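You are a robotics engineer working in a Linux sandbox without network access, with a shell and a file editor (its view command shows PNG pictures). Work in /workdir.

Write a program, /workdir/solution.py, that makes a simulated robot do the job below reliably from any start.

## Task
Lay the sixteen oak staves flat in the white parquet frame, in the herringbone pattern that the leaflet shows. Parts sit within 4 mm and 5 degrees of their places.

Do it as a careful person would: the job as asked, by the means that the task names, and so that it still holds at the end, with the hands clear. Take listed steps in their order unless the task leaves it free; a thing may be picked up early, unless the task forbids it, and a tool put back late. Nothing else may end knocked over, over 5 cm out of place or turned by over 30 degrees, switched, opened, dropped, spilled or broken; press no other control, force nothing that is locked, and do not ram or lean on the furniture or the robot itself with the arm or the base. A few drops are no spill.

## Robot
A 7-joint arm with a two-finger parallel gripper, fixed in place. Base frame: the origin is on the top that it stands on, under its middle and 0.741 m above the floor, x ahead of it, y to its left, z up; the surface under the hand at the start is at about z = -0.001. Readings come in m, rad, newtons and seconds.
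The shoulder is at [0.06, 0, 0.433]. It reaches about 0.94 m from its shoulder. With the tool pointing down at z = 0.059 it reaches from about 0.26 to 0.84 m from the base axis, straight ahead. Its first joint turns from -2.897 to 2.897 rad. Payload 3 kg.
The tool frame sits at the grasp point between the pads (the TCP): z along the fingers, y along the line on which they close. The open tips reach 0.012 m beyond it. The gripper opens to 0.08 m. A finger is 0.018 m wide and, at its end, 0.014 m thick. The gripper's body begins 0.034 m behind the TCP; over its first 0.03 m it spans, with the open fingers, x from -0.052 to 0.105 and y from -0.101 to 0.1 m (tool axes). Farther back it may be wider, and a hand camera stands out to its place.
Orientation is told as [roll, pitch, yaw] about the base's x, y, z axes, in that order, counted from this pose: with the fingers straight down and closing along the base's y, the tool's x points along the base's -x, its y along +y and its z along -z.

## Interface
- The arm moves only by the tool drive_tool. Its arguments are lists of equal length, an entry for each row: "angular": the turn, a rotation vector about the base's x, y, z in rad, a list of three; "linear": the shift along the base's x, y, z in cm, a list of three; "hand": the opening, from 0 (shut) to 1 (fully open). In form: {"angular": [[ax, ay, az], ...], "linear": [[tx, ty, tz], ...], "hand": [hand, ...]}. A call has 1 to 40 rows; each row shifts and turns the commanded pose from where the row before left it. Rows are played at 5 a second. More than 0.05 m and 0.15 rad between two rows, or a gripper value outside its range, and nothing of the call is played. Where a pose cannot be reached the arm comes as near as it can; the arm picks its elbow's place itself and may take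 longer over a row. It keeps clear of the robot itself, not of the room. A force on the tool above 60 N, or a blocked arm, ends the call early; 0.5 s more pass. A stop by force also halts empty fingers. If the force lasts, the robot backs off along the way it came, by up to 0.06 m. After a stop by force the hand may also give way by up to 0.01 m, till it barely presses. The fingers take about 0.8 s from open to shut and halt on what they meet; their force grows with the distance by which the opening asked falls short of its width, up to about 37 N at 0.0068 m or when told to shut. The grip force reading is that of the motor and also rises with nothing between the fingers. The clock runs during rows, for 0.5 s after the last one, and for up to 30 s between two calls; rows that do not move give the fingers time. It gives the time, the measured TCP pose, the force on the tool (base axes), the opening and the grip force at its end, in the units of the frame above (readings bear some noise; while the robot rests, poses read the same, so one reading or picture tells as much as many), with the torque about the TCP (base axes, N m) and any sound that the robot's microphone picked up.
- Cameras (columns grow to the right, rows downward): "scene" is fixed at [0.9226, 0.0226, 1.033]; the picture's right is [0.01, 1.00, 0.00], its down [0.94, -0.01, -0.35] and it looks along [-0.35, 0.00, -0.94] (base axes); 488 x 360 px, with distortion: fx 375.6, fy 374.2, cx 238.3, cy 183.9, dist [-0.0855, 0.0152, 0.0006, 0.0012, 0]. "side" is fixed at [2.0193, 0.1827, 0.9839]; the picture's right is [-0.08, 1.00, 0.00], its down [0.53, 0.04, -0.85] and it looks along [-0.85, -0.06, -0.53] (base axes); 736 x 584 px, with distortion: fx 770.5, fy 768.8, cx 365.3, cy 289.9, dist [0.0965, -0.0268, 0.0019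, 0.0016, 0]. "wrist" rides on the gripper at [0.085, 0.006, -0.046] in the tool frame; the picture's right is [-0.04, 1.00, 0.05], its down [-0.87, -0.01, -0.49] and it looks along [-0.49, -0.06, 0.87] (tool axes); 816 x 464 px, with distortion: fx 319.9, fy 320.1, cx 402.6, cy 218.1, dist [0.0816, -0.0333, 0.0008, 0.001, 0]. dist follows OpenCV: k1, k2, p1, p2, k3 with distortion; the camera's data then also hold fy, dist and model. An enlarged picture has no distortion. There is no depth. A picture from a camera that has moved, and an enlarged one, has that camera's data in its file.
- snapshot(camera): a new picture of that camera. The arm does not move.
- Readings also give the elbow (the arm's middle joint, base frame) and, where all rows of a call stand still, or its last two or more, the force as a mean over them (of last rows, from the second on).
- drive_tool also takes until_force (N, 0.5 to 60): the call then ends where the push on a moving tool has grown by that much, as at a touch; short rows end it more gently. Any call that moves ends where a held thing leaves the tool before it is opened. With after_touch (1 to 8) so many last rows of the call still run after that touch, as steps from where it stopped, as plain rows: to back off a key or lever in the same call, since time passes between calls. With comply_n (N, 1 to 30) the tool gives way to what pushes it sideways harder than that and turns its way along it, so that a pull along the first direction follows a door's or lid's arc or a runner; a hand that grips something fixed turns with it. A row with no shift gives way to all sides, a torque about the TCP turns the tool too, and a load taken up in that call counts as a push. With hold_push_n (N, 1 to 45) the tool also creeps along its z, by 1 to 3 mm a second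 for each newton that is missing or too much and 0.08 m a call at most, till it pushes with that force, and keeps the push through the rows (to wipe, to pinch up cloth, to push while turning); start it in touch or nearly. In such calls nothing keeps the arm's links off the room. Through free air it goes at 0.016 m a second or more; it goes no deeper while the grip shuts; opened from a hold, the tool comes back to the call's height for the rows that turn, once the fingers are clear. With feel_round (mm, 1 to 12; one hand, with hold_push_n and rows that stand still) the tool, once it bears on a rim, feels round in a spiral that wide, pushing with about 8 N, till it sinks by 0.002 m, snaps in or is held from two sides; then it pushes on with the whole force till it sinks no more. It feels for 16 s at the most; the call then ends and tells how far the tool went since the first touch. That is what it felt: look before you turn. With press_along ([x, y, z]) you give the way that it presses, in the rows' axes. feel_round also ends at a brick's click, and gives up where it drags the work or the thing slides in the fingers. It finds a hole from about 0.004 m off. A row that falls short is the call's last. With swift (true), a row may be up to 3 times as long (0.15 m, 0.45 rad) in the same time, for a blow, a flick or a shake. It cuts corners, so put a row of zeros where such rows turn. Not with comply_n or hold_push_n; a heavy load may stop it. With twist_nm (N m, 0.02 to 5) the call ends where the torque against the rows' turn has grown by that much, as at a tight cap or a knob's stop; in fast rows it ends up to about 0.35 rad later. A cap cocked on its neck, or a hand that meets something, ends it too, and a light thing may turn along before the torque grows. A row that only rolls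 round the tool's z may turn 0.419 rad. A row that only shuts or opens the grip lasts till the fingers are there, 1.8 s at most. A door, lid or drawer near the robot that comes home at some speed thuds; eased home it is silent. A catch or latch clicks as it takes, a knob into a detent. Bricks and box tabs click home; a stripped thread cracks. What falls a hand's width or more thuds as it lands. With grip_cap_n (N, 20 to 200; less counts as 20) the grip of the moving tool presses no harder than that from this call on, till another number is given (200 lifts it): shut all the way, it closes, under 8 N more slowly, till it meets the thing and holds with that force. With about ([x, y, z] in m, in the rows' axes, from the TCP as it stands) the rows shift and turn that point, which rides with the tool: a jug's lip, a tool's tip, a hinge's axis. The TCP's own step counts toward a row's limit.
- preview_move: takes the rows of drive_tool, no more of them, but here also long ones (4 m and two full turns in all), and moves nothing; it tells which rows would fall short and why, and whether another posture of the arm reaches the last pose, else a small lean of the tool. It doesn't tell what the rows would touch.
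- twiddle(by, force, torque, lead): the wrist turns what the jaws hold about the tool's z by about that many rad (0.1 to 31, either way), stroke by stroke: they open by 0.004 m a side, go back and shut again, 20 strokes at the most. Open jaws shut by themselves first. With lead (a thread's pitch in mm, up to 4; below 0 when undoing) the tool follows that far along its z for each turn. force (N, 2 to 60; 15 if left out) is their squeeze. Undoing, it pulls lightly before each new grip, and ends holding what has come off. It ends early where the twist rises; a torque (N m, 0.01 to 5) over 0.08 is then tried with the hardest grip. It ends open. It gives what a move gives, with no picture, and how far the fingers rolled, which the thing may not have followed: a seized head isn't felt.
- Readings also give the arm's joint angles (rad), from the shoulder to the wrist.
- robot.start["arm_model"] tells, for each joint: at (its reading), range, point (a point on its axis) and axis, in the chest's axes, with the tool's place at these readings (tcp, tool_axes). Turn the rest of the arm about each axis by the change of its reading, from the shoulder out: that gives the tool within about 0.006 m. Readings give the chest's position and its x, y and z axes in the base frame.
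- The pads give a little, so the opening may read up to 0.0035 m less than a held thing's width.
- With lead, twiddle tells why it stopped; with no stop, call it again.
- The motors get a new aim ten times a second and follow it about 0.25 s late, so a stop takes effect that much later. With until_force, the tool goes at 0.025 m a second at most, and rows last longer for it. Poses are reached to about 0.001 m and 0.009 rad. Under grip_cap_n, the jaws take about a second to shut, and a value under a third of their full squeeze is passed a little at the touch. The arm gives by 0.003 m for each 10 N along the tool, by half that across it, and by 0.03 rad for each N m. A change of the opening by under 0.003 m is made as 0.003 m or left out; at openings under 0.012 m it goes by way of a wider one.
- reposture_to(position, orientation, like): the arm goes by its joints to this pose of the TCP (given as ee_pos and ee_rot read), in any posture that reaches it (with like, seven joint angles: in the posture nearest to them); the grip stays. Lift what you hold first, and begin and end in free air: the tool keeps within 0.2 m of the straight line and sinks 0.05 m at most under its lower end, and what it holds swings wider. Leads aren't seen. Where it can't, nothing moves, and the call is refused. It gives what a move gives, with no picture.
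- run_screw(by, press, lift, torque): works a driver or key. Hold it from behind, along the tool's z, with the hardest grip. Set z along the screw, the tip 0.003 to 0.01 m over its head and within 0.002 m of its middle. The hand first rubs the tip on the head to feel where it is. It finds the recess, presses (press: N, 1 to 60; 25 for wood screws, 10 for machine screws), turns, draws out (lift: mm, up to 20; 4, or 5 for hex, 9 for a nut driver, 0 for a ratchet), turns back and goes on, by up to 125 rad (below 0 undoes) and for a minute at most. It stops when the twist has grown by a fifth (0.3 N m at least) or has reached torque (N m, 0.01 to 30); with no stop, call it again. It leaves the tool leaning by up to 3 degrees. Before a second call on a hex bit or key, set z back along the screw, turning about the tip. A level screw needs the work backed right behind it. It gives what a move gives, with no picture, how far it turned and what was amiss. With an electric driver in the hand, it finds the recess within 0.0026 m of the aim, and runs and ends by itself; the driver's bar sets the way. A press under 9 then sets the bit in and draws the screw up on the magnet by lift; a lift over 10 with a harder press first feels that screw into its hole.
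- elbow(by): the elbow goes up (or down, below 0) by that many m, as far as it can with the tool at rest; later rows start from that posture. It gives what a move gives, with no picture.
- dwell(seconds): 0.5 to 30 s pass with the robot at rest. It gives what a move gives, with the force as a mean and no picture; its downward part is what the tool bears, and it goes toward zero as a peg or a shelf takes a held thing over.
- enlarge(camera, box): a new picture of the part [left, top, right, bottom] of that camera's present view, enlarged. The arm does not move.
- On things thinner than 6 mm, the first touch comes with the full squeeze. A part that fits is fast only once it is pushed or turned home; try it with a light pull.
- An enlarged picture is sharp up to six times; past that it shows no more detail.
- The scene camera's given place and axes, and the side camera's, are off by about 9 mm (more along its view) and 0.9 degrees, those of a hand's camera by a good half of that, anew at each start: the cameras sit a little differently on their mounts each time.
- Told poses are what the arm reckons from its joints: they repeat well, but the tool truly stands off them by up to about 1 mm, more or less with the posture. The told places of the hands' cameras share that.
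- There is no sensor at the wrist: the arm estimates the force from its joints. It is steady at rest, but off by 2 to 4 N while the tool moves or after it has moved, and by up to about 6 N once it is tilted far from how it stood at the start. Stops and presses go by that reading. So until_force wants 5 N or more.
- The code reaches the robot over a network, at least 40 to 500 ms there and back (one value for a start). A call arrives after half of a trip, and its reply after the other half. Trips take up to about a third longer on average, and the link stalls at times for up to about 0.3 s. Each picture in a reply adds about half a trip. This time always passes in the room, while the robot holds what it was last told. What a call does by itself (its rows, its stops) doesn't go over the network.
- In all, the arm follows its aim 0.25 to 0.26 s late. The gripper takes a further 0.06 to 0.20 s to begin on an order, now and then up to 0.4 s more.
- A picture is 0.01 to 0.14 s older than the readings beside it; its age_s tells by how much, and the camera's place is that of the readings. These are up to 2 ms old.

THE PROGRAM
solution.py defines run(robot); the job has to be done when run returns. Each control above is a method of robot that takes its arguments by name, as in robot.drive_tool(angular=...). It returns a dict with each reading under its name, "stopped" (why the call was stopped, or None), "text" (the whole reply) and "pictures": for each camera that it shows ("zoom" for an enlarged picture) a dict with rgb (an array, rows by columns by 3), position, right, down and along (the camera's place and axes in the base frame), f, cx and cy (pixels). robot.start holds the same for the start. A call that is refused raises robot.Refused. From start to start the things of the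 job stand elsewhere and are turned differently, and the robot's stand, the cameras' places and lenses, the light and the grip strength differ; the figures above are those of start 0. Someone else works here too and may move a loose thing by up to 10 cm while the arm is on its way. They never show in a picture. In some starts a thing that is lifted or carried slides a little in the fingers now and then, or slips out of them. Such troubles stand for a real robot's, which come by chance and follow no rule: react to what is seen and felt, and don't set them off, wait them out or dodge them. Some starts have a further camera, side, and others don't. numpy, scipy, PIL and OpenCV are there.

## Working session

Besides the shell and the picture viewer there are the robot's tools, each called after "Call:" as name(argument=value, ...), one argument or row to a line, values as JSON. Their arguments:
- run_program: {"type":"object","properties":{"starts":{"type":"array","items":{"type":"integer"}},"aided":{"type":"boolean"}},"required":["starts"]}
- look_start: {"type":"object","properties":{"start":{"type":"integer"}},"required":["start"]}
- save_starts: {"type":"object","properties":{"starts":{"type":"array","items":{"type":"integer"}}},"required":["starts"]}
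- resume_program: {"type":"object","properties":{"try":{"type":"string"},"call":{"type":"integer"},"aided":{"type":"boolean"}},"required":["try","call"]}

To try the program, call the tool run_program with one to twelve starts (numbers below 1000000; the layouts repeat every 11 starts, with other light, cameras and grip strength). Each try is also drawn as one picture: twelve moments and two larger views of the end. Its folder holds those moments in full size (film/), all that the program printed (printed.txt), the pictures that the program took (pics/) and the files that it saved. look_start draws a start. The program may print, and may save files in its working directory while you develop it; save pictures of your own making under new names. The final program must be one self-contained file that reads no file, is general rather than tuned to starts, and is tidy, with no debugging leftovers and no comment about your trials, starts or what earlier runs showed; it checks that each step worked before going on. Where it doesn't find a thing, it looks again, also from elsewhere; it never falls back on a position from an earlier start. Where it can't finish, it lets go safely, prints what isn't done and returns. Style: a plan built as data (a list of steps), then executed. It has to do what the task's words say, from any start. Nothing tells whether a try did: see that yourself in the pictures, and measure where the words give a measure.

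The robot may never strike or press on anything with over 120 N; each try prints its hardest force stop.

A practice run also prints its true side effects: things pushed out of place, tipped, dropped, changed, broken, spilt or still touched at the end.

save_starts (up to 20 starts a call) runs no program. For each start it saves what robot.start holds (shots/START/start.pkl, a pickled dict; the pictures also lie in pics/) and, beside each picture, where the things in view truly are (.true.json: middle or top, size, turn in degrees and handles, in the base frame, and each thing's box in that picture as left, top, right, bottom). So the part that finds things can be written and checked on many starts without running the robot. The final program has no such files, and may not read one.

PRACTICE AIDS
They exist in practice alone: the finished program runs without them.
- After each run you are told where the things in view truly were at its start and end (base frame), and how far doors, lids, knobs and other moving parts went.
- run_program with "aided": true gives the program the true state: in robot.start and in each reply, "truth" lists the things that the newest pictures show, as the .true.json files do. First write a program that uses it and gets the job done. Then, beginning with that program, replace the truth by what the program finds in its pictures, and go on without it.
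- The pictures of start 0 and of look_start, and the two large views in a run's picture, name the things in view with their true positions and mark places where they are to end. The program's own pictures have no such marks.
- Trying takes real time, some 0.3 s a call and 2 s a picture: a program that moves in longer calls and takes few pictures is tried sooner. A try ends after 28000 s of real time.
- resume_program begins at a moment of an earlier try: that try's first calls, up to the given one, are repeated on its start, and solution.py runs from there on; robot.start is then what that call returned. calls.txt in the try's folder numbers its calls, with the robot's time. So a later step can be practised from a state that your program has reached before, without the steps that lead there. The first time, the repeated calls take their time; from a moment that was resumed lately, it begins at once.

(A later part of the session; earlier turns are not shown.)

```bash
cd /workdir && wc -l src/*.py dev/*.py && cat src/a_geometry.py && cat src/e_arm.py
```

```text
   211 src/a_geometry.py
   286 src/b_vision.py
   123 src/c_leaflet.py
   175 src/d_staves.py
   266 src/e_arm.py
   265 src/f_bench.py
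   136 src/g_eyes.py
   377 src/h_job.py
    30 dev/base.py
     5 dev/build.py
     9 dev/ed.py
    20 dev/geo.py
    21 dev/load.py
    36 dev/m1.py
    28 dev/m2.py
    10 dev/m3.py
    10 dev/mont.py
    23 dev/rec.py
    16 dev/rep.py
  1868 dev/sol.py
    29 dev/suffix.py
    13 dev/t1.py
    15 dev/t10.py
    27 dev/t2.py
    22 dev/t3.py
    13 dev/t4.py
    22 dev/t5.py
     5 dev/t6.py
    26 dev/t7.py
    14 dev/t8.py
    21 dev/t9.py
  4122 total
"""Lays sixteen oak staves in the parquet frame, in the pattern that the leaflet shows.

The hand camera is calibrated on the frame, the pattern is read off the leaflet, and a list of
steps is built from it. Each stave is taken by the top of its sides, lowered a little off its
place, slid home, let go and checked.
"""
import collections
import contextlib
import functools
import itertools
from dataclasses import dataclass, field, replace

import cv2
import numpy as np
from scipy import ndimage
from scipy.optimize import least_squares
from scipy.spatial.transform import Rotation

# The kit's proportions in m; its scale is measured on the frame.
STAVES = 16
CELLS = 6
PITCH = 0.040
JOINT = 0.0005
THICK = 0.022
BEVEL = 0.0015
FRAME_OUTER = 0.277
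FRAME_INNER = 0.241
FRAME_HIGH = 0.024
FRAME_FLOOR = 0.012

# The gripper.
FULL_GAP = 0.08
TIP = 0.012
FINGER_WIDE = 0.018
FINGER_THICK = 0.014

UP = np.array([0.0, 0.0, 1.0])
DOWNWARD = np.diag([-1.0, 1.0, -1.0])
SIGNS = np.array(list(itertools.product((-1.0, 1.0), repeat=3)))


class Setback(Exception):
    """A step did not work out; it may be tried again, after a new look at `point` if one is given."""

    def __init__(self, reason, point=None):
        super().__init__(reason)
        self.point = point


# ---------------------------------------------------------------- geometry

def turn(vector):
    return cv2.Rodrigues(np.asarray(vector, float))[0]


def turn_z(angle):
    return turn([0.0, 0.0, angle])


def turn_between(start, end):
    return Rotation.from_matrix(end @ start.T).as_rotvec()


def tool_axes(yaw, lean=0.0, roll=0.0):
    """The tool pointing down; a positive lean swings the fingers away from the camera's side."""
    return turn_z(yaw) @ turn([0.0, -lean, 0.0]) @ turn([roll, 0.0, 0.0]) @ DOWNWARD


def heading(vector):
    return float(np.arctan2(vector[1], vector[0]))


def wrap(angle, period=2 * np.pi):
    return (angle + period / 2) % period - period / 2


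def norm(vectors):
    return np.sqrt(np.sum(np.square(vectors), axis=-1))


def share(flags):
    return float(np.mean(flags)) if len(flags) else 0.0


def at_height(point, z):
    return np.array([point[0], point[1], z])


@functools.lru_cache(maxsize=None)
def cube_skin(*counts):
    grid = np.array(list(itertools.product(*(np.linspace(-1, 1, count) for count in counts))))
    return grid[abs(grid).max(axis=1) == 1]


@dataclass(eq=False)
class Box:
    centre: np.ndarray
    axes: np.ndarray
    half: np.ndarray

    @staticmethod
    def between(low, high):
        low, high = np.array(low, float), np.array(high, float)
        return Box((low + high) / 2, np.eye(3), abs(high - low) / 2)

    @property
    def yaw(self):
        return heading(self.axes[:, 0])

    @property
    def top(self):
        return self.centre[2] + abs(self.axes[2]) @ self.half

    @property
    def bottom(self):
        return self.centre[2] - abs(self.axes[2]) @ self.half

    def local(self, points):
        return (points - self.centre) @ self.axes

    def world(self, points):
        return self.centre + np.asarray(points) @ self.axes.T

    def corners(self):
        return self.world(SIGNS * self.half)

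    def grown(self, by):
        return replace(self, half=self.half + by)

    def nudged(self, change):
        """Shifted along its own axes and turned about them."""
        return replace(self, centre=self.world(change[:3]), axes=self.axes @ turn(change[3:6]))

    def carried(self, origin, axes):
        """Given in a moving frame, now in that frame's parent."""
        return replace(self, centre=origin + axes @ self.centre, axes=axes @ self.axes)

    def relative(self, origin, axes):
        return replace(self, centre=(self.centre - origin) @ axes, axes=axes.T @ self.axes)

    def distance(self, points):
        beyond = abs(self.local(points)) - self.half
        return norm(np.maximum(beyond, 0)) + np.minimum(beyond.max(axis=-1), 0)

    def hides(self, eye, points):
        start = self.local(eye)
        step = self.local(points) - start
        step = np.where(abs(step) < 1e-9, 1e-9, step)
        first, second = (-self.half - start) / step, (self.half - start) / step
        enter = np.minimum(first, second).max(axis=-1)
        leave = np.maximum(first, second).min(axis=-1)
        return (enter < leave) & (enter < 1) & (leave > 0)

    def skin(self, spacing):
        """Points spread over the faces."""
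        return self.world(cube_skin(*(int(2 * h / spacing) + 2 for h in self.half)) * self.half)


@dataclass(eq=False)
class Stave(Box):
    """Its axes run along its grain, its width and its thickness."""
    cells: int = 1
    pale: bool = False

    @property
    def kind(self):
        return stave_name(self.cells, self.pale)

    @property
    def tilt(self):
        return float(np.arccos(min(1.0, abs(self.axes[2, 2]))))


def stave_name(cells, pale):
    return f"{('square', 'short', 'long')[cells - 1]} {'pale' if pale else 'dark'} stave"


def stave_half(cells, scale):
    return np.array([cells * PITCH - JOINT, PITCH - JOINT, THICK]) * scale / 2


def frame_box(x, y, table, yaw, scale):
    """The frame; its x runs along the labelled side and its y away from the label."""
    half = np.array([FRAME_OUTER, FRAME_OUTER, FRAME_HIGH]) * scale / 2
    return Box(np.array([x, y, table + half[2]]), turn_z(yaw), half)


def scale_of(frame):
    return 2 * frame.half[0] / FRAME_OUTER


def frame_parts(frame):
    """The floor and the four rims."""
    outer, high = frame.half[0], frame.half[2]
    inner = FRAME_INNER * scale_of(frame) / 2
    parts = [Box.between([-outer, -outer, -high], [outer, outer, FRAME_FLOOR * scale_of(frame) - high])]
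    rim = Box.between([inner, -outer, -high], [outer, outer, high])
    parts += [rim.carried(np.zeros(3), turn_z(k * np.pi / 2)) for k in range(4)]
    return [part.carried(frame.centre, frame.axes) for part in parts]


def finger_boxes(gap):
    """Both fingertips, then both shanks, in the tool frame."""
    inner, wide = gap / 2, FINGER_WIDE / 2
    tips = [Box.between([-wide, side * inner, -0.006], [wide, side * (inner + FINGER_THICK), TIP])
            for side in (-1, 1)]
    shanks = [Box.between([-0.0105, side * (inner + 0.008), -0.036], [0.0105, side * (inner + 0.026), -0.006])
              for side in (-1, 1)]
    return tips + shanks


# ---------------------------------------------------------------- the arm

SHOULDER = np.array([0.06, 0.0, 0.433])
STAND = [Box.between([-0.2, -0.132, 0.058], [0.15, 0.22, 0.102]),
         Box.between([-0.19, 0.13, 0.1], [-0.11, 0.21, 1.2])]
FOOT_RADIUS = 0.128
COLUMN_RADIUS = 0.1
HAND_BODY = np.vstack([Box.between(low, high).skin(0.014) for low, high in (
    ([-0.02, -0.101, -0.07], [0.02, 0.101, -0.034]),
    ([-0.031, -0.101, -0.108], [0.031, 0.101, -0.07]),
    ([-0.052, -0.017, -0.076], [-0.028, 0.017, -0.04]),
    ([0.03, -0.008, -0.095], [0.08, 0.008, -0.07]),
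    ([0.072, -0.018, -0.085], [0.112, 0.018, -0.043]))])
TWIST = np.array([0, 0, 1, 0, 0.15, 0, 0])
TOUCH_FORCE = 6


@dataclass(eq=False)
class Pose:
    position: np.ndarray
    axes: np.ndarray

    def __iter__(self):
        return iter((self.position, self.axes))

    @property
    def azimuth(self):
        return heading(self.position - 0.2 * self.axes[:, 2] - SHOULDER)

    @property
    def angles(self):
        """Yaw, as the wrist can hold it at this place, lean and roll."""
        roll, pitch, yaw = Rotation.from_matrix(self.axes @ DOWNWARD).as_euler("xyz")
        middle = self.azimuth + np.pi / 4
        return np.array([middle + wrap(yaw - middle), -pitch, roll])

    def shifted(self, by):
        return Pose(self.position + by, self.axes)


def pose_for(held, target):
    """The tool's pose that brings a box, given in the tool frame, to the target."""
    axes = target.axes @ held.axes.T
    return Pose(target.centre - axes @ held.centre, axes)


def straight(start, end, step=0.03, swing=0.12):
    """Evenly spaced poses after the start, up to the end."""
    first, last = start.angles, end.angles
    rows = int(max(norm(end.position - start.position) / step, norm(last - first) / swing)) + 1
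    return [Pose(start.position + part * (end.position - start.position), tool_axes(*(first + part * (last - first))))
            for part in np.arange(1, rows + 1) / rows]


@functools.lru_cache(maxsize=None)
def finger_skin(gap_mm):
    return np.vstack([box.skin(spacing)
                      for box, spacing in zip(finger_boxes(gap_mm / 1000), (0.005, 0.005, 0.011, 0.011))])


def room_round(points, obstacles):
    middle = points.mean(axis=0)
    span = norm(points - middle).max() + 0.03
    return min([box.distance(points).min() for box in obstacles if norm(box.centre - middle) < span + norm(box.half)],
               default=0.03)


def finger_room(pose, gap, obstacles):
    return room_round(pose.position + finger_skin(round(gap * 1000)) @ pose.axes.T, obstacles)


def hand_room(pose, gap, obstacles, held=None):
    """The least distance of the hand, and of what it holds, from the obstacles."""
    body = pose.position + HAND_BODY @ pose.axes.T
    column = np.where(body[:, 2] > 0.1, norm((body - SHOULDER)[:, :2]) - COLUMN_RADIUS, 1).min()
    room = min(finger_room(pose, gap, obstacles), room_round(body, obstacles) - 0.003, column)
    return room if held is None else min(room, room_round(held.carried(*pose).skin(0.025), obstacles))


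class Chain:
    """The arm's joints, from the model that the robot tells."""

    def __init__(self, start):
        model, chest = start["arm_model"], np.array(start["chest position"])
        self.home = np.array(model["at"])
        self.points = np.array(model["point"]) + chest
        self.directions = np.array(model["axis"]) / norm(np.array(model["axis"]))[:, None]
        self.tool = Pose(np.array(model["tcp"]) + chest, np.array(model["tool_axes"]).T)
        self.low, self.high = (np.array(model["range"]) + [0.04, -0.04]).T
        # The elbow stays short of its full stretch, and the wrist is not twisted in towards the shoulder.
        self.low[3], self.low[4], self.high[4] = 0.82, -1.8, 1.8

    def bend(self, joints):
        """The tool's pose, and the joints' places and directions."""
        origin, axes, points, directions = np.zeros(3), np.eye(3), [], []
        for point, direction, angle in zip(self.points, self.directions, joints - self.home):
            points.append(origin + axes @ point)
            directions.append(axes @ direction)
            axes = axes @ turn(direction * angle)
            origin = points[-1] - axes @ point
        return Pose(origin + axes @ self.tool.position, axes @ self.tool.axes), np.array(points), np.array(directions)

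    def follow(self, joints, pose, straightening=0):
        """The joints after the least motion to the pose, or None where it is out of reach.

        For the first rounds of `straightening`, the spare freedom untwists upper arm and forearm.
        """
        for round_ in range(16 + straightening):
            tool, points, directions = self.bend(joints)
            miss = np.append(pose.position - tool.position, turn_between(tool.axes, pose.axes))
            if norm(miss) < 0.0008 and round_ >= straightening:
                return joints if (joints > self.low).all() and (joints < self.high).all() else None
            slopes = np.hstack([np.cross(directions, tool.position - points), directions]).T
            step = slopes.T @ np.linalg.solve(slopes @ slopes.T + 1e-5 * np.eye(6), miss)
            if round_ < straightening:
                spare = np.linalg.svd(slopes)[2][-1]
                step -= spare * np.clip((TWIST * spare) @ (joints + step) / ((TWIST * spare) @ spare), -0.3, 0.3)
            joints = joints + step / max(1, abs(step).max() / 0.5)
        return None

    def posture(self, pose):
        """The joints for the pose with the elbow up, or None where it is out of reach."""
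        if norm(pose.position - 0.21 * pose.axes[:, 2] - SHOULDER) > 0.795:
            return None
        out = np.clip((norm((pose.position - SHOULDER)[:2]) - 0.25) / 0.5, 0, 1)
        seed = [pose.azimuth, 0.3 + 0.7 * out, 0, 2.7 - 1.3 * out, 0, 0.5, pose.azimuth - pose.angles[0]]
        return self.follow(np.array(seed), pose, straightening=5)

    def link_room(self, joints, obstacles):
        """The least distance of forearm and wrist from the obstacles."""
        tool, points, directions = self.bend(joints)
        balls = [(points[3] + part * (points[5] - points[3]), 0.075) for part in np.linspace(0, 1, 8)]
        balls += [(points[5] + side * 0.075 * directions[5] - back * directions[4], 0.055)
                  for side in (-1, 1) for back in (0, 0.08)]
        balls += [(tool.position - back * tool.axes[:, 2], 0.05) for back in (0.13, 0.17, 0.21, 0.25)]
        balls += [(tool.position + tool.axes @ [-0.048, side * 0.048, -0.132], 0.026) for side in (-1, 1)]
        centres, radii = (np.array(part) for part in zip(*balls))
        return min([(box.distance(centres) - radii).min() for box in obstacles if box.top > 0.11], default=1.0)


class Arm:
    """Moves the tool and keeps the latest readings."""

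    def __init__(self, robot):
        self.robot = robot
        self.chain = Chain(robot.start)
        self.reading = robot.start
        self.opening = min(self.gap, FULL_GAP)

    @property
    def pose(self):
        axes = Rotation.from_euler("xyz", self.reading["ee_rot"]).as_matrix() @ DOWNWARD
        return Pose(np.array(self.reading["ee_pos"]), axes)

    @property
    def gap(self):
        return self.reading["finger_gap"]

    @property
    def joints(self):
        return np.array(self.reading["joint angles"])

    def drive(self, poses, **options):
        """Goes through the poses, a row each; tells why it was stopped, if it was."""
        for first in range(0, len(poses), 40):
            way = [self.pose, *poses[first:first + 40]]
            self.reading = self.robot.drive_tool(
                angular=[turn_between(a.axes, b.axes).tolist() for a, b in zip(way, way[1:])],
                linear=[(100 * (b.position - a.position)).tolist() for a, b in zip(way, way[1:])],
                hand=[float(self.opening / FULL_GAP)] * (len(way) - 1), **options)
            if self.reading["stopped"] and 'as much as was asked' not in self.reading["stopped"]: log('STOP', self.reading["stopped"], self.pose.position, self.joints, self.reading['ft_force']) #D
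            if 'sound' in self.reading["text"] or 'thud' in self.reading['text']: log('SOUND', self.reading['text'][-150:].replace('\n', ' ')) #D
            if self.reading["stopped"]:
                break
        return self.reading["stopped"]

    def move(self, pose, step=0.02, **options):
        return self.drive(straight(self.pose, pose, step), **options)

    def touch(self, pose):
        """Goes gently towards the pose; tells whether it met something."""
        return bool(self.move(pose, 0.003, until_force=TOUCH_FORCE))

    def rise(self, by):
        return self.move(self.pose.shifted(by * UP), 0.012)

    def open_to(self, opening):
        opening = float(np.clip(opening, 0, FULL_GAP))
        if abs(opening - self.opening) > 0.0005:
            self.opening = opening
            self.drive([self.pose] * 3)

    def fits(self, pose, gap, obstacles, margin=0.001):
        """Whether the arm can hold the pose clear of the obstacles."""
        if hand_room(pose, gap, obstacles) < margin:
            return False
        joints = self.chain.posture(pose)
        return joints is not None and self.chain.link_room(joints, obstacles) > 0

    def route(self, goal, obstacles, held):
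        """A free way to the goal: straight if that will do, else by ever wider detours."""
        start, chance = self.pose, np.random.default_rng(0)
        ends = [(end.position, hand_room(end, self.gap, obstacles, held)) for end in (start, goal)]

        def joints_after(joints, poses):
            for pose in poses:
                margin = min(0.012, *(room + 0.15 * norm(pose.position - end) for end, room in ends)) - 0.003
                if hand_room(pose, self.gap, obstacles, held) < margin:
                    return None
                joints = self.chain.follow(joints, pose)
                if joints is None or self.chain.link_room(joints, obstacles) < -0.008:
                    return None
            return joints

        reached = [([start], self.joints)]
        for attempt in range(1200):
            way, joints = reached[int(len(reached) * chance.random() ** 0.5) if attempt % 3 else 0]
            if attempt:
                last, spread = way[-1], min(0.01 + 0.001 * attempt, 0.2) * chance.uniform(0.3, 1)
                parts = np.clip(chance.uniform(-0.2, 1.2, 4), 0, 1)
                position = last.position + parts[[0, 0, 1]] * (goal.position - last.position)
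                position += spread * np.append(chance.normal(size=2), chance.uniform(-0.2, 1 if held is None else 0.4))
                angles = last.angles + parts[[2, 3, 3]] * (goal.angles - last.angles)
                angles += spread * chance.normal(size=3) * ([4, 2, 1] if held is None else [4, 0, 0])
                leg = straight(last, Pose(position, tool_axes(*angles)))
                way, joints = [*way, *leg, leg[-1]], joints_after(joints, leg)
            if joints is not None:
                if joints_after(joints, straight(way[-1], goal)) is not None:
                    if attempt > 100: log('  route', attempt, len(way)) #D
                    return way[1:] + straight(way[-1], goal)
                reached.append((way, joints))
        return None

    def travel(self, goal, obstacles, held=None):
        for again in (False, True):
            if again or (held is None and norm(goal.position - self.pose.position) > 0.05):
                self.untwist(obstacles, held)
            poses = self.route(goal, obstacles, held)
            if not poses: log('noway', self.pose.position, self.pose.angles, self.joints, goal.position, goal.angles, self.gap, [hand_room(e, self.gap, obstacles, held) for e in (self.pose, goal)]) #D
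            if poses and self.drive(poses):
                raise Setback("the arm was stopped on its way")
            if poses and norm(self.pose.position - goal.position) < 0.005 \
                    and norm(turn_between(self.pose.axes, goal.axes)) < 0.05:
                return
            log('short', goal.position, goal.angles, self.joints, self.reading['text'][:200]) #D
        raise Setback("there is no free way for the arm")

    def at_ease(self, pose):
        """Whether the arm holds the pose without being folded up or twisted."""
        joints = self.chain.posture(pose)
        return joints is not None and (abs(joints[2:5]) < [0.5, 2.93, 1.1]).all()

    def untwist(self, obstacles, held=None):
        """Undoes the sideways drift of the elbow, where there is room for the tool to sway."""
        upright = self.chain.posture(self.pose)
        if upright is None or abs(upright - self.joints).max() < 0.2:
            return
        for joints in np.linspace(self.joints, upright, 7):
            if min(hand_room(self.chain.bend(joints)[0], self.gap, obstacles, held),
                   self.chain.link_room(joints, obstacles)) < 0.012:
                return
        with contextlib.suppress(self.robot.Refused):
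            self.reading = self.robot.reposture_to(
                position=self.reading["ee_pos"], orientation=self.reading["ee_rot"], like=upright.tolist())
```

```bash
cd /workdir && cat src/f_bench.py
```

```text
# ---------------------------------------------------------------- what is known of the bench

GRIP_DEPTH = 0.008
HOVER = 0.04
SKIM = 0.008
ENTRY_GAP = 0.0025
HALF_TURN = [0, 0, 0, 0, 0, np.pi]


def laying_order(places):
    """From the back left corner to the front right one, in the leaflet's stages of five, five and six."""
    def ahead_of(first, second):
        apart = (second.middle - first.middle) * [1, -1]
        beside = abs(apart) < (first.span + second.span) / 2
        return (beside[1] and apart[0] > 0) or (beside[0] and apart[1] > 0)

    ranked, order = sorted(places, key=lambda place: place.middle @ [1, -1]), []
    for stage in (ranked[:5], ranked[5:10], ranked[10:]):
        while stage:
            order.append(next(place for place in stage if not any(ahead_of(other, place) for other in stage)))
            stage.remove(order[-1])
    return order


@dataclass(eq=False)
class Bench:
    """Laid staves are kept in the frame's axes, all else in the base frame."""
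    frame: Box = None
    sheet: Box = None
    tint: np.ndarray = None
    outline: np.ndarray = None
    places: list = field(default_factory=list)
    loose: list = field(default_factory=list)
    clutter: list = field(default_factory=list)
    laid: dict = field(default_factory=dict)

    @property
    def scale(self):
        return scale_of(self.frame)

    def spot(self, x, y, height=0.0):
        return at_height(self.frame.world([x, y, 0]), self.frame.bottom + height)

    def on_frame(self, box):
        return box.carried(self.frame.centre, self.frame.axes)

    def in_frame(self, box):
        return box.relative(self.frame.centre, self.frame.axes)

    def staves(self, but=None):
        laid = [self.on_frame(stave) for place, stave in self.laid.items() if place is not but]
        return laid + [stave for stave in self.loose if stave is not but]

    def missing(self):
        """How many staves of each kind the pattern needs beyond those that are known."""
        return (collections.Counter(place.kind for place in self.places)
                - collections.Counter(stave.kind for stave in self.staves()))

    def leaflet_parts(self):
        """The sheet and its prop; till it is found, all the room where it may stand."""
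        if self.sheet is None:
            return [self.on_frame(Box.between([-0.3, 0.17, 0], [0.32, 0.45, 0.26]))]
        wide, high, _ = self.sheet.half
        parts = Box.between([-wide, -high, -0.016], [wide, high, 0]), Box.between([-wide, -high, -0.11], [wide, 0, 0])
        return [part.carried(self.sheet.centre, self.sheet.axes) for part in parts]

    def covers(self, but=None):
        return [*STAND, self.sheet, *frame_parts(self.frame)[1:], *self.staves(but)]

    def obstacles(self, but=None):
        if self.frame is None:
            return [*STAND, Box.between([-1, -1, -1], [1, 1, 0.27])]
        table = Box.between([-1, -1, -1], [1, 1, self.frame.bottom])
        return [*self.staves(but), *frame_parts(self.frame), *self.leaflet_parts(), *STAND, *self.clutter, table]

    def on_table(self, point):
        """Whether the point lies within what the kit covered at first, and so surely on the table."""
        return cv2.pointPolygonTest(self.outline, (float(point[0]), float(point[1])), True) > 0.012

    def ideal(self, place):
        half = stave_half(place.cells, self.scale)
        height = FRAME_FLOOR * self.scale - self.frame.half[2] + half[2]
        return Stave(np.append(place.middle * PITCH * self.scale, height), turn_z(0 if place.across else np.pi / 2),
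                     half, place.cells, place.pale)

    def leeway(self, place):
        """How far the stave's middle can go from its ideal place, down and up each of the frame's axes."""
        ideal = self.ideal(place)
        reach = (abs(ideal.axes) @ ideal.half)[:2]
        limits = np.outer([1, 1], [-1, 1]) * FRAME_INNER * self.scale / 2
        for (other, stave), axis in itertools.product(self.laid.items(), (0, 1)):
            apart = other.middle - place.middle
            if other is not place and abs(apart[1 - axis]) < (other.span + place.span)[1 - axis] / 2:
                skin = stave.skin(0.01)
                facing = skin[abs(skin[:, 1 - axis] - ideal.centre[1 - axis]) < reach[1 - axis], axis]
                if apart[axis] < 0:
                    limits[axis, 0] = facing.max(initial=limits[axis, 0])
                else:
                    limits[axis, 1] = facing.min(initial=limits[axis, 1])
        return limits + np.outer(reach, [1, -1]) - ideal.centre[:2, None]

    def slot(self, place):
        """Where to lower the stave, and where to slide it so that the staves still to come have room."""
        entry, home = np.zeros(3), np.zeros(3)
        for axis, (low, high) in enumerate(self.leeway(place)):
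            waiting = {np.sign((other.middle - place.middle)[axis]) for other in self.places
                       if other is not place and other not in self.laid
                       and abs(other.middle - place.middle)[1 - axis] < (other.span + place.span)[1 - axis] / 2}
            gap = min(ENTRY_GAP, (high - low) / 2)
            entry[axis] = np.clip(0, low + gap, high - gap)
            home[axis] = np.clip(0, low + min(gap, JOINT), high - min(gap, JOINT))
            if len(waiting) == 1:
                home[axis] = np.clip(low - 0.0003 if waiting == {1} else high + 0.0003, -0.003, 0.003)
        ideal = self.ideal(place)
        return [self.on_frame(replace(ideal, centre=ideal.centre + shift)) for shift in (entry, home)]


# ---------------------------------------------------------------- choosing grips and drags

@dataclass(eq=False)
class Grip:
    stave: Stave
    pose: Pose
    opening: float
    cost: float


@dataclass(eq=False)
class Drag:
    """The shut fingertips press on a stave's top at `start` and take it along to `end`."""
    stave: Stave
    moved: Stave
    start: Pose
    end: Pose


def grips(arm, stave, obstacles, worst=2.5, margin=0.002):
    """For each way round that the hand can take the top of the stave's sides, the easiest grip."""
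    options = [((along / 0.024) ** 2 + (0.002 / play) ** 2, along, play)
               for along in np.arange(-4, 5) * 0.008 for play in (0.008, 0.005, 0.003, 0.002)
               if abs(along) < stave.half[0] - 0.014]
    for yaw in np.radians((0, 180, 90, 270) if stave.cells == 1 else (0, 180)):
        for cost, along, play in sorted(option for option in options if option[0] < worst):
            pose = Pose(stave.world([along, 0, stave.half[2] + TIP - GRIP_DEPTH]), stave.axes @ tool_axes(yaw))
            opening = 2 * (stave.half[1] + play)
            if finger_room(pose, opening, obstacles) > margin + 0.5 * (play - 0.002) and all(
                    arm.fits(pose.shifted(height * UP), opening, obstacles, margin) for height in (0, HOVER)):
                yield Grip(stave, pose, opening, cost)
                break


def easy_to_grip(arm, stave, obstacles):
    return any(grips(arm, stave, obstacles, worst=0.17, margin=0.004))


def placing(arm, bench, place, held):
    """Whether the held stave goes in turned by half a turn, and how far short of its place for lack of room."""
    home, obstacles = bench.slot(place)[1], [*bench.leaflet_parts(), *STAND]
    backwards = bool(abs(wrap(pose_for(held, home).angles[0] - bench.frame.yaw - np.pi / 4)) > np.pi / 2)
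    for short, turned in itertools.product(np.arange(0, 0.036, 0.006), (backwards, not backwards)):
        pose = pose_for(held, home.nudged(HALF_TURN) if turned else home).shifted(-short * bench.frame.axes[:, 1])
        if arm.fits(pose, PITCH, obstacles):
            return turned, short
    return None


def presses(arm, stave, obstacles):
    """Ways to press on the stave's top with shut fingertips, as poses and points of contact, best first."""
    tips = np.vstack([box.corners() for box in finger_boxes(0)[:2]])
    span = np.array([np.pi, 1.1, 0.8, 0.012, 0.012])

    def press(values):
        axes = tool_axes(heading(stave.centre - SHOULDER) + values[0], *values[1:3])
        corners = tips @ axes.T
        point = stave.world([*values[3:] / max(1, norm(values[3:]) / span[3]), stave.half[2]])
        return Pose(point - corners[corners[:, 2] < corners[:, 2].min() + 0.001].mean(axis=0), axes), point

    def merit(values):
        room = hand_room(press(values)[0], 0, obstacles)
        return min(room, 0.01) - np.clip(room, 0, 0.01) * (abs(values) @ [0.005, 0.25, 0.35, 6, 6])

    upright = [np.array([yaw, 0, 0, 0, 0]) for yaw in np.radians(sorted(range(-105, 200, 15), key=abs))]
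    easy = [press(values) for values in upright if arm.fits(press(values)[0], 0, obstacles, margin=0)]
    if len(easy) >= 6:
        return easy
    chance = np.random.default_rng(0)
    kept, tries = [], [*upright, *chance.uniform(-span, span, (4000, 5))]
    for shrink in (0.15, 0.1, 0.07, 0.05, 0.03, 0.02, 0.01, 0.01):
        ranked, kept = sorted(kept + [(merit(values), values) for values in tries], key=lambda item: -item[0]), []
        for worth, values in ranked:
            if len(kept) < 30 and sum(norm((values - other)[:3]) < 0.3 for _, other in kept) < 2 \
                    and arm.fits(press(values)[0], 0, obstacles, margin=-1):
                kept.append((worth, values))
        tries = [values + chance.normal(size=5) * shrink * [1, 1, 1, 0.04, 0.04] for _, values in kept * 30]
    return [press(values) for worth, values in kept if worth > 0]


def best_drag(arm, stave, moved, obstacles, starts):
    """The first of the presses that stays clear all along the way and does not tip the stave forward."""
    way = (moved.centre - stave.centre) / max(norm(moved.centre - stave.centre), 1e-6)
    swing = turn_z(moved.yaw - stave.yaw)
    for start, point in starts:
        end = Pose(moved.centre + swing @ (start.position - stave.centre), swing @ start.axes)
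        if stave.distance(point + 0.0135 * way) < 0.001 and abs(end.angles[0] - start.angles[0]) < 2 and all(
                arm.fits(pose.shifted(height * UP), 0, obstacles, margin=-0.002)
                for height in (0, SKIM) for pose in straight(start, end, 0.02, 0.3)[::-1] + [start]):
            return Drag(stave, moved, start, end)
    return None


def slides_freely(bench, stave, moved, obstacles):
    start, end = stave.skin(0.012), moved.skin(0.012)
    low = [box for box in obstacles if box.top > stave.bottom + 0.004]

    def room(points):
        return min(room_round(points, low), norm(points[:, :2]).min() - FOOT_RADIUS)

    least = min(room(start) - 0.001, 0.003)
    return bench.on_table(moved.centre) and all(room(start + part * (end - start)) > least
                                                for part in (1, 0.5, 0.25, 0.75, 0.1))


def freeing_drag(arm, bench, stave):
    """The shortest drag, of the stave or a neighbour, that makes it easy to grip; else one into the open."""
    def openness(box):
        return min(part.distance(box.centre + 0.07 * UP) for part in (*STAND, *bench.leaflet_parts())) \
            + 0.3 * min(0.15, bench.sheet.distance(box.centre))

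    stopgaps = []
    movers = [stave]
    if easy_to_grip(arm, stave, [box for box in bench.obstacles() if box not in bench.loose]):
        movers = [other for other in bench.loose if room_round(stave.skin(0.01), [other]) < 0.025]
    starts = {mover: presses(arm, mover, bench.obstacles(but=mover)) for mover in movers}
    options = itertools.product(movers, (0.02, 0.035, 0.05, 0.065, 0.08, 0.1, 0.125, 0.15, 0.18, 0.22),
                                (0, -0.4, 0.4, -0.8, 0.8), np.radians(np.arange(0, 360, 15)))
    for mover, length, swing, bearing in sorted(options, key=lambda option: option[1] + 0.1 * abs(option[2])):
        moved = replace(mover, centre=mover.centre + length * turn_z(mover.yaw + bearing)[:, 0],
                        axes=turn_z(swing) @ mover.axes)
        others = bench.obstacles(but=mover)
        if not starts[mover] or not slides_freely(bench, mover, moved, others):
            continue
        short = replace(moved, centre=moved.centre + (mover.centre - moved.centre) * 0.01 / length)
        freed, round_it = (short, others) if mover is stave else (stave, [short, *(b for b in others if b is not stave)])
        drag = easy_to_grip(arm, freed, round_it) and best_drag(arm, mover, moved, others, starts[mover])
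        if drag:
            return drag
        if mover is stave and openness(stave) < min(0.1, openness(moved) - 0.012) and not swing:
            stopgaps.append(moved)
    drags = (best_drag(arm, stave, moved, bench.obstacles(but=stave), starts[stave]) for moved in stopgaps)
    return next(filter(None, drags), None)


def parking(arm, bench, stave, held, keep_off=None):
    """The nearest free spot on the table where the stave can be put down and taken again."""
    obstacles = bench.obstacles(but=stave)
    spots = plane_grid(bench.spot(0, 0, stave.half[2]), bench.frame.axes, (0.46, 0.2), 0.015).reshape(-1, 3)
    for spot, yaw in itertools.product(spots[np.argsort(norm(spots - stave.centre))], np.radians((90, 270, 0, 180))):
        parked = replace(stave, centre=spot, axes=bench.frame.axes @ turn_z(yaw))
        if (keep_off is None or norm(spot - keep_off) > 0.2) and all(map(bench.on_table, parked.grown(-0.014).corners())):
            if room_round(parked.skin(0.012), obstacles[:-1]) > 0.024 and easy_to_grip(arm, parked, obstacles) \
                    and arm.fits(pose_for(held, parked), 0.056, obstacles):
                return parked
    return None
```

```bash
cd /workdir && cat src/h_job.py
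```

```text
# ---------------------------------------------------------------- the job

ATTEMPTS = 3
TOLERANCE = 0.0032


class Job:
    """The actions that the plan's steps name. Each raises Setback where it did not work."""

    def __init__(self, robot):
        self.robot, self.arm, self.bench = robot, Arm(robot), Bench()
        self.eyes = Eyes(robot, self.arm, self.bench)
        self.held = None
        self.awkward = []
        JOBS.append(self) #D

    def travel(self, pose):
        self.arm.travel(pose, self.bench.obstacles(), self.held)

    # -- getting to know the bench

    def survey(self):
        """Finds frame and leaflet, feels the height of the frame's floor and calibrates the hand camera."""
        arm, bench, eyes = self.arm, self.bench, self.eyes
        bench.frame = bench.sheet = None
        arm.open_to(FULL_GAP)
        spotted = sorted((spot_frame(View(picture)) for picture in self.robot.start["pictures"].values()),
                         key=lambda item: -item[0])
        bench.frame, overview = eyes.find_frame([frame.centre for merit, frame in spotted if merit > FRAME_MERIT])
        others = [overview, *filter(None, (eyes.look_from(*view) for view in SURVEY_VIEWS))]
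        front = eyes.look_from(*LEAFLET_VIEW)
        if front is None:
            raise Setback("the leaflet cannot be looked at")
        eyes.survey = [front, *others]
        eyes.calibrate()
        for yaw, (x, y) in ((np.pi / 2, (0.0, -0.03)), (0, (-0.03, 0.0))):
            self.travel(Pose(bench.spot(x, y, 0.08), tool_axes(bench.frame.yaw + yaw)))
            eyes.survey.append(eyes.snap())
        arm.open_to(0)
        arm.rise(-0.04)
        touched = arm.touch(arm.pose.shifted(-0.03 * UP))
        floor = arm.pose.position[2] - TIP
        arm.rise(0.06)
        if not touched:
            raise Setback("the frame's floor was not felt")
        eyes.calibrate(floor)
        sheet, agreement = find_leaflet(bench.frame, front, others)
        log('leaflet', bench.frame.local(sheet.centre), agreement) #D
        if agreement < 0.45:
            raise Setback("the leaflet is not to be seen")
        bench.sheet, bench.tint = sheet, table_tint(bench.frame, others)

    def read_leaflet(self):
        bench, drawing = self.bench, drawing_box(self.bench.sheet)
        self.arm.open_to(FULL_GAP)
        for aside, lean, distance in itertools.product((0, -0.4, 0.4), (0.35, 0.1), (0.24, 0.32)):
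            view = self.eyes.look(drawing.centre, bench.sheet.yaw + np.pi / 2 + aside, lean, distance)
            places = view and (read_pattern(bench.sheet, view)
                               or read_pattern(bench.sheet, self.eyes.zoom(view, drawing.grown(0.015))))
            if places:
                bench.places = laying_order(places)
                log('pattern', hash(tuple(places)) % 1000) #D
                return
        raise Setback("the leaflet's drawing cannot be read")

    def find_all_staves(self):
        """Finds the staves in the survey's pictures, then in new ones from other places while any are missing."""
        bench, eyes = self.bench, self.eyes
        if eyes.survey:
            eyes.stock(Box(bench.spot(-0.05, 0.05), bench.frame.axes, np.array([0.6, 0.36, 0])), eyes.survey)
            eyes.survey = []
        for x, y in ((-0.3, 0), (0.3, 0), (-0.22, 0.2), (0.32, 0.22), (0, -0.25), (-0.5, 0), (0.45, 0)):
            if bench.missing():
                bench.clutter = [box for box in bench.clutter if bench.outline is not None
                                 or norm(box.centre - bench.spot(x, y)) > 0.18]
                with contextlib.suppress(Setback):
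                    self.look_again(bench.spot(x, y), 0.38)
        if bench.missing():
            raise Setback(f"not found: {', '.join(bench.missing())}")
        if bench.outline is None:
            corners = np.vstack([box.corners() for box in (bench.frame, *bench.loose)])
            bench.outline = cv2.convexHull(corners[:, :2].astype(np.float32))
            self.awkward = [stave.centre for stave in bench.loose
                            if not any(grips(self.arm, stave, bench.obstacles(but=stave)))]

    def look_again(self, point, distance=0.3):
        self.arm.open_to(FULL_GAP)
        views = self.eyes.look_round(point, distance)
        if not self.eyes.track_frame(views):
            self.eyes.refind_frame()
        area = Box(at_height(point, self.bench.frame.bottom), self.bench.frame.axes, np.array([0.22, 0.22, 0]))
        self.eyes.stock(area, views)

    def sight(self, stave, spread=FLAT):
        """Takes a picture from where the hand is and gives the loose stave as it lies now."""
        bench, view = self.bench, self.eyes.snap()
        seen = self.eyes.recognise(stave, [view], spread if stave.tilt < 0.03 else FREE, bench.covers(but=stave))
        if seen is None:
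            raise Setback(f"the {stave.kind} is not where it was", stave.centre)
        if seen.cells == 1 and self.arm.gap > PITCH:
            seen = with_grain(seen, view)
        bench.loose[bench.loose.index(stave)] = seen
        return seen

    # -- taking a stave

    def best_grip(self, staves, place, margin=0.002):
        """The best grip on one of the staves; those beside awkward ones go first, to make room."""
        bench, now, rated = self.bench, self.arm.pose, []
        for stave in staves:
            for grip in grips(self.arm, stave, bench.obstacles(but=stave), margin=margin):
                way = placing(self.arm, bench, place, stave.relative(*grip.pose)) if place else (False, 0)
                if way:
                    yaw = bench.frame.yaw if place is None or place.across else bench.frame.yaw + np.pi / 2
                    swing = abs(grip.pose.angles[0] - (now.angles[0] if len(staves) == 1 and norm(now.position - stave.centre) < 0.09 else yaw))
                    apart = min([0.2, *(norm(point - stave.centre) for point in self.awkward)])
                    in_the_way = bench.frame.grown([0, 0, 1]).distance(stave.corners()).min() < 0
                    rated.append((grip.cost + 50 * way[1] + 0.1 * swing + 4 * apart - 10 * in_the_way, grip))
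        return min(rated, key=lambda item: item[0], default=(0, None))[1]

    def pick(self, grip, place):
        """Looks at the stave from just above, grips it and lifts it."""
        arm, bench = self.arm, self.bench
        for _ in range(3):
            arm.open_to(grip.opening)
            self.travel(grip.pose.shifted(HOVER * UP))
            stave = self.sight(grip.stave)
            grip = self.best_grip([stave], place, margin=0.0007)
            if grip is None:
                raise Setback(f"there is no room to grip the {stave.kind}")
            if norm(turn_between(arm.pose.axes, grip.pose.axes)) < 0.3:
                break
        stave = grip.stave
        arm.open_to(grip.opening)
        self.travel(grip.pose.shifted(0.02 * UP))
        if arm.touch(grip.pose):
            arm.rise(HOVER)
            raise Setback("a finger met something beside the stave", stave.centre)
        arm.open_to(2 * stave.half[1] - 0.008)
        log(' grip', stave.kind, stave.centre, grip.cost, (arm.gap - 2 * stave.half[1]) * 1000, (arm.pose.position - grip.pose.position) * 1000) #D
        if abs(arm.gap - 2 * stave.half[1] + 0.001) > 0.003:
            arm.open_to(grip.opening)
            arm.rise(HOVER)
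            raise Setback(f"the fingers did not close on the {stave.kind}", stave.centre)
        bench.loose.remove(stave)
        self.held = stave.relative(at_height(grip.pose.position, arm.pose.position[2]), grip.pose.axes)
        arm.rise(max(0.03, bench.frame.top + 0.022 - stave.bottom))
        self.check_grip()

    def check_grip(self):
        if self.arm.gap < 2 * self.held.half[1] - 0.0045:
            raise Setback(f"the {self.held.kind} slipped out of the fingers")

    def drag(self, drag):
        """Skims in over the stave's way, presses on its top and draws it along."""
        arm = self.arm
        arm.open_to(0)
        self.travel(drag.end.shifted(SKIM * UP))
        if arm.touch(drag.start.shifted(SKIM * UP)) or norm(arm.pose.position - drag.start.position) > SKIM + 0.003:
            log(' skim', arm.reading['text'][:300]) #D
            arm.move(drag.end.shifted(SKIM * UP))
            raise Setback("the hand did not get over the stave", drag.stave.centre)
        touched = arm.touch(drag.start.shifted(-0.008 * UP))
        sunk = arm.pose.position[2] - drag.start.position[2]
        if touched:
            first, last = (pose.shifted((sunk - 0.002) * UP) for pose in (drag.start, drag.end))
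            arm.drive([first] * 3 + straight(first, last, 0.006) + [last])
        log(' drag', drag.stave.kind, drag.stave.centre, drag.moved.centre - drag.stave.centre, drag.start.angles, touched, sunk * 1000, arm.reading['ft_force'], arm.reading['stopped']) #D
        arm.rise(SKIM - sunk)
        arm.move(drag.end.shifted(SKIM * UP))
        if not touched:
            raise Setback("the stave was not felt under the fingertips", drag.stave.centre)

    def make_room(self, staves):
        """Drags one of the staves, or a neighbour, to where it can be gripped, or takes a neighbour away."""
        arm, bench = self.arm, self.bench
        staves = sorted(staves, key=lambda stave: -bench.sheet.distance(stave.centre))
        drag = next(filter(None, (freeing_drag(arm, bench, stave) for stave in staves)), None)
        if drag:
            arm.open_to(FULL_GAP)
            views = self.eyes.look_round(drag.stave.centre, 0.24, count=1)
            seen = self.eyes.recognise(drag.stave, views, FLAT, bench.covers(but=drag.stave))
            if seen is None:
                raise Setback(f"the {drag.stave.kind} is not where it was", drag.stave.centre)
            self.drag(drag)
            bench.loose[bench.loose.index(drag.stave)] = drag.moved
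            self.eyes.stock(Box(at_height(drag.moved.centre, bench.frame.bottom), bench.frame.axes, np.array([0.16, 0.16, 0])), self.eyes.look_round(drag.moved.centre, 0.26, count=1))
            return
        for neighbour in sorted(bench.loose, key=lambda other: other.distance(staves[0].centre)):
            grip = neighbour.distance(staves[0].centre) < 0.15 and self.best_grip([neighbour], None)
            if grip:
                self.pick(grip, None)
                self.put_aside(keep_off=staves[0].centre)
                return
        raise Setback(f"no {staves[0].kind} can be reached", staves[0].centre)

    def take(self, place):
        for _ in range(4):
            if self.bench.missing():
                self.find_all_staves()
            staves = [stave for stave in self.bench.loose if stave.kind == place.kind]
            grip = self.best_grip(staves, place)
            if grip:
                self.pick(grip, place)
                return
            self.make_room(staves)
        raise Setback(f"no {place.kind} came free")

    # -- putting it down

    def let_go(self):
        """Opens the fingers a little and lifts them off; gives the stave as it was held."""
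        stave, self.held = self.held.carried(*self.arm.pose), None
        self.arm.open_to(self.arm.gap + 0.008)
        self.arm.rise(0.03)
        return stave

    def put_aside(self, keep_off=None):
        parked = parking(self.arm, self.bench, self.held.carried(*self.arm.pose), self.held, keep_off)
        if parked is None:
            raise Setback("there is no free spot on the table")
        log(' park', parked.centre) #D
        pose = pose_for(self.held, parked)
        self.travel(pose.shifted(0.035 * UP))
        self.check_grip()
        self.arm.touch(pose.shifted(-0.004 * UP))
        self.let_go()
        self.bench.loose.append(parked)

    def aims(self, place):
        """The tool's poses for lowering the held stave into the frame and for having it home."""
        way = placing(self.arm, self.bench, place, self.held)
        if way is None:
            raise Setback("there is no room for the hand over the place")
        turned, short = way
        return [pose_for(self.held, target.nudged(HALF_TURN) if turned else target)
                .shifted(-short * self.bench.frame.axes[:, 1]) for target in self.bench.slot(place)]

    def measure_held(self):
        """Finds the held stave and the frame in one picture."""
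        self.check_grip()
        view, pose = self.eyes.snap(), self.arm.pose
        expected, seen = self.held.carried(*pose), None
        for sinking in (0.003, 0.00003):
            slides = np.array([[0.005, 0.0003, sinking], [0.005, 0.08, 0.005]]) @ abs(self.held.axes)
            if seen is None or abs(seen.centre[2] - expected.centre[2]) < 0.0015:
                seen = self.eyes.recognise(expected, [view], slides.ravel(), ()) or seen
        if seen is None:
            raise Setback(f"the {self.held.kind} does not sit in the fingers as expected")
        self.held = seen.relative(*pose)
        if not self.eyes.track_frame([view], [seen]):
            raise Setback("the frame is not where it was", self.bench.frame.centre)

    def insert(self, place):
        """Lowers the held stave into its slot, slides it home and lets go."""
        arm, bench = self.arm, self.bench
        above = (THICK * bench.scale + 0.004) * UP
        self.travel(self.aims(place)[0].shifted(above + 0.008 * UP))
        for nudge in ((0, 0), (0, 0), (1, -1), (-1, 1), (1, 1), (-1, -1)):
            self.measure_held()
            entry, home = self.aims(place)
            entry = entry.shifted(bench.frame.axes[:, :2] @ nudge * 0.0008)
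            arm.move(entry.shifted(above))
            arm.touch(entry.shifted(-0.002 * UP))
            self.check_grip()
            height = arm.pose.position[2] - entry.position[2]
            depth = self.held.carried(*entry).top - min(box.carried(*entry).bottom for box in finger_boxes(arm.gap))
            log(' insert', bench.leeway(place).ravel() * 1000, 'h', height * 1000, depth * 1000, 'err', (arm.pose.position - entry.position) @ bench.frame.axes[:, :2] * 1000, np.degrees(turn_between(entry.axes, arm.pose.axes)), arm.reading['ft_force']) #D
            if height < depth + 0.0018:
                break
            arm.move(entry.shifted(above + 0.008 * UP))
        else:
            raise Setback(f"the {place.kind} does not go into its slot")
        arm.move(entry.shifted((height + 0.001) * UP))
        arm.move(home.shifted((height + 0.001) * UP), 0.0015)
        log(' home', (arm.pose.position - home.position) @ bench.frame.axes[:, :2] * 1000, arm.reading['ft_force'] @ bench.frame.axes) #D
        stave, ideal = bench.in_frame(self.let_go()), bench.ideal(place)
        bench.laid[place] = replace(ideal, centre=at_height(stave.centre, ideal.centre[2]))

    def inspect(self, place):
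        """Looks at the laid stave and feels whether it lies on the frame's floor."""
        arm, bench = self.arm, self.bench
        view = self.eyes.snap()
        self.eyes.track_frame([view])
        stave = bench.on_frame(bench.laid[place])
        seen = self.eyes.recognise(stave, [view], FLAT / 4, bench.covers(but=place))
        if seen:
            bench.laid[place] = bench.in_frame(seen)
        arm.open_to(0)
        top = Pose(at_height(stave.centre, stave.top + TIP), tool_axes(arm.pose.angles[0]))
        arm.move(top.shifted(0.025 * UP))
        arm.touch(top.shifted(-0.004 * UP))
        proud = arm.pose.position[2] - top.position[2]
        arm.rise(0.03)
        log(' laid', (bench.laid[place].centre - bench.ideal(place).centre)[:2] * 1000, np.degrees(wrap(bench.laid[place].yaw, np.pi / 2)), 'proud', proud * 1000) #D
        if abs(proud) > 0.002:
            raise Setback(f"the {place.kind} does not lie flat")

    def tuck(self, place):
        """Draws a laid stave home where it lies short of it."""
        bench = self.bench
        for _ in range(3):
            stave, home = bench.on_frame(bench.laid[place]), bench.slot(place)[1]
            if abs(home.corners() - stave.corners()).max() < 0.003:
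                return
            obstacles = [*bench.leaflet_parts(), *STAND, *(box.grown(-0.002) for box in (bench.frame, *bench.staves(but=place)))]
            drag = best_drag(self.arm, stave, home, obstacles, presses(self.arm, stave, obstacles))
            if drag is None:
                break
            self.drag(drag)
            bench.laid[place] = bench.in_frame(home)
            self.arm.rise(0.02)
            self.arm.open_to(0.05)
            self.inspect(place)
        raise Setback(f"the {place.kind} does not come home")

    def lay(self, place):
        if place not in self.bench.laid:
            self.take(place)
            self.insert(place)
            self.inspect(place)
        self.tuck(place)

    def withdraw(self):
        self.arm.open_to(FULL_GAP)
        self.eyes.look_round(self.bench.frame.centre, 0.32)

    def recover(self, setback):
        if self.held is not None:
            if self.arm.gap < 2 * self.held.half[1] - 0.0045:
                self.held, setback.point = None, self.arm.pose.position
                self.arm.rise(0.03)
            else:
                self.put_aside()
        if setback.point is not None:
            self.look_again(at_height(setback.point, self.bench.frame.top))


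@dataclass
class Step:
    name: str
    action: object
    arguments: tuple = ()


PREPARATION = [Step("survey the bench", Job.survey), Step("read the leaflet", Job.read_leaflet),
               Step("find the staves", Job.find_all_staves)]


def build_plan(places):
    return [*(Step(f"lay the {place.name}", Job.lay, (place,)) for place in places), Step("withdraw", Job.withdraw)]


def execute(job, steps):
    """Carries the steps out in their order; gives those that are left undone."""
    for index, step in enumerate(steps):
        setback = None
        log('STEP', step.name, job.arm.reading['time'], round(time.process_time())) #D
        for _ in range(ATTEMPTS):
            try:
                if setback:
                    job.recover(setback)
                step.action(job, *step.arguments)
                break
            except Setback as trouble:
                setback = trouble
                log('SETBACK', trouble, job.arm.reading['time'], len(SNAPS), job.arm.reading['stopped']) #D
        else:
            print(f"Cannot {step.name}: {setback}.")
            return steps[index:]
    return []


def run(robot):
    job = Job(robot)
    undone = execute(job, PREPARATION) or execute(job, build_plan(job.bench.places))
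    print(len(undone))
```

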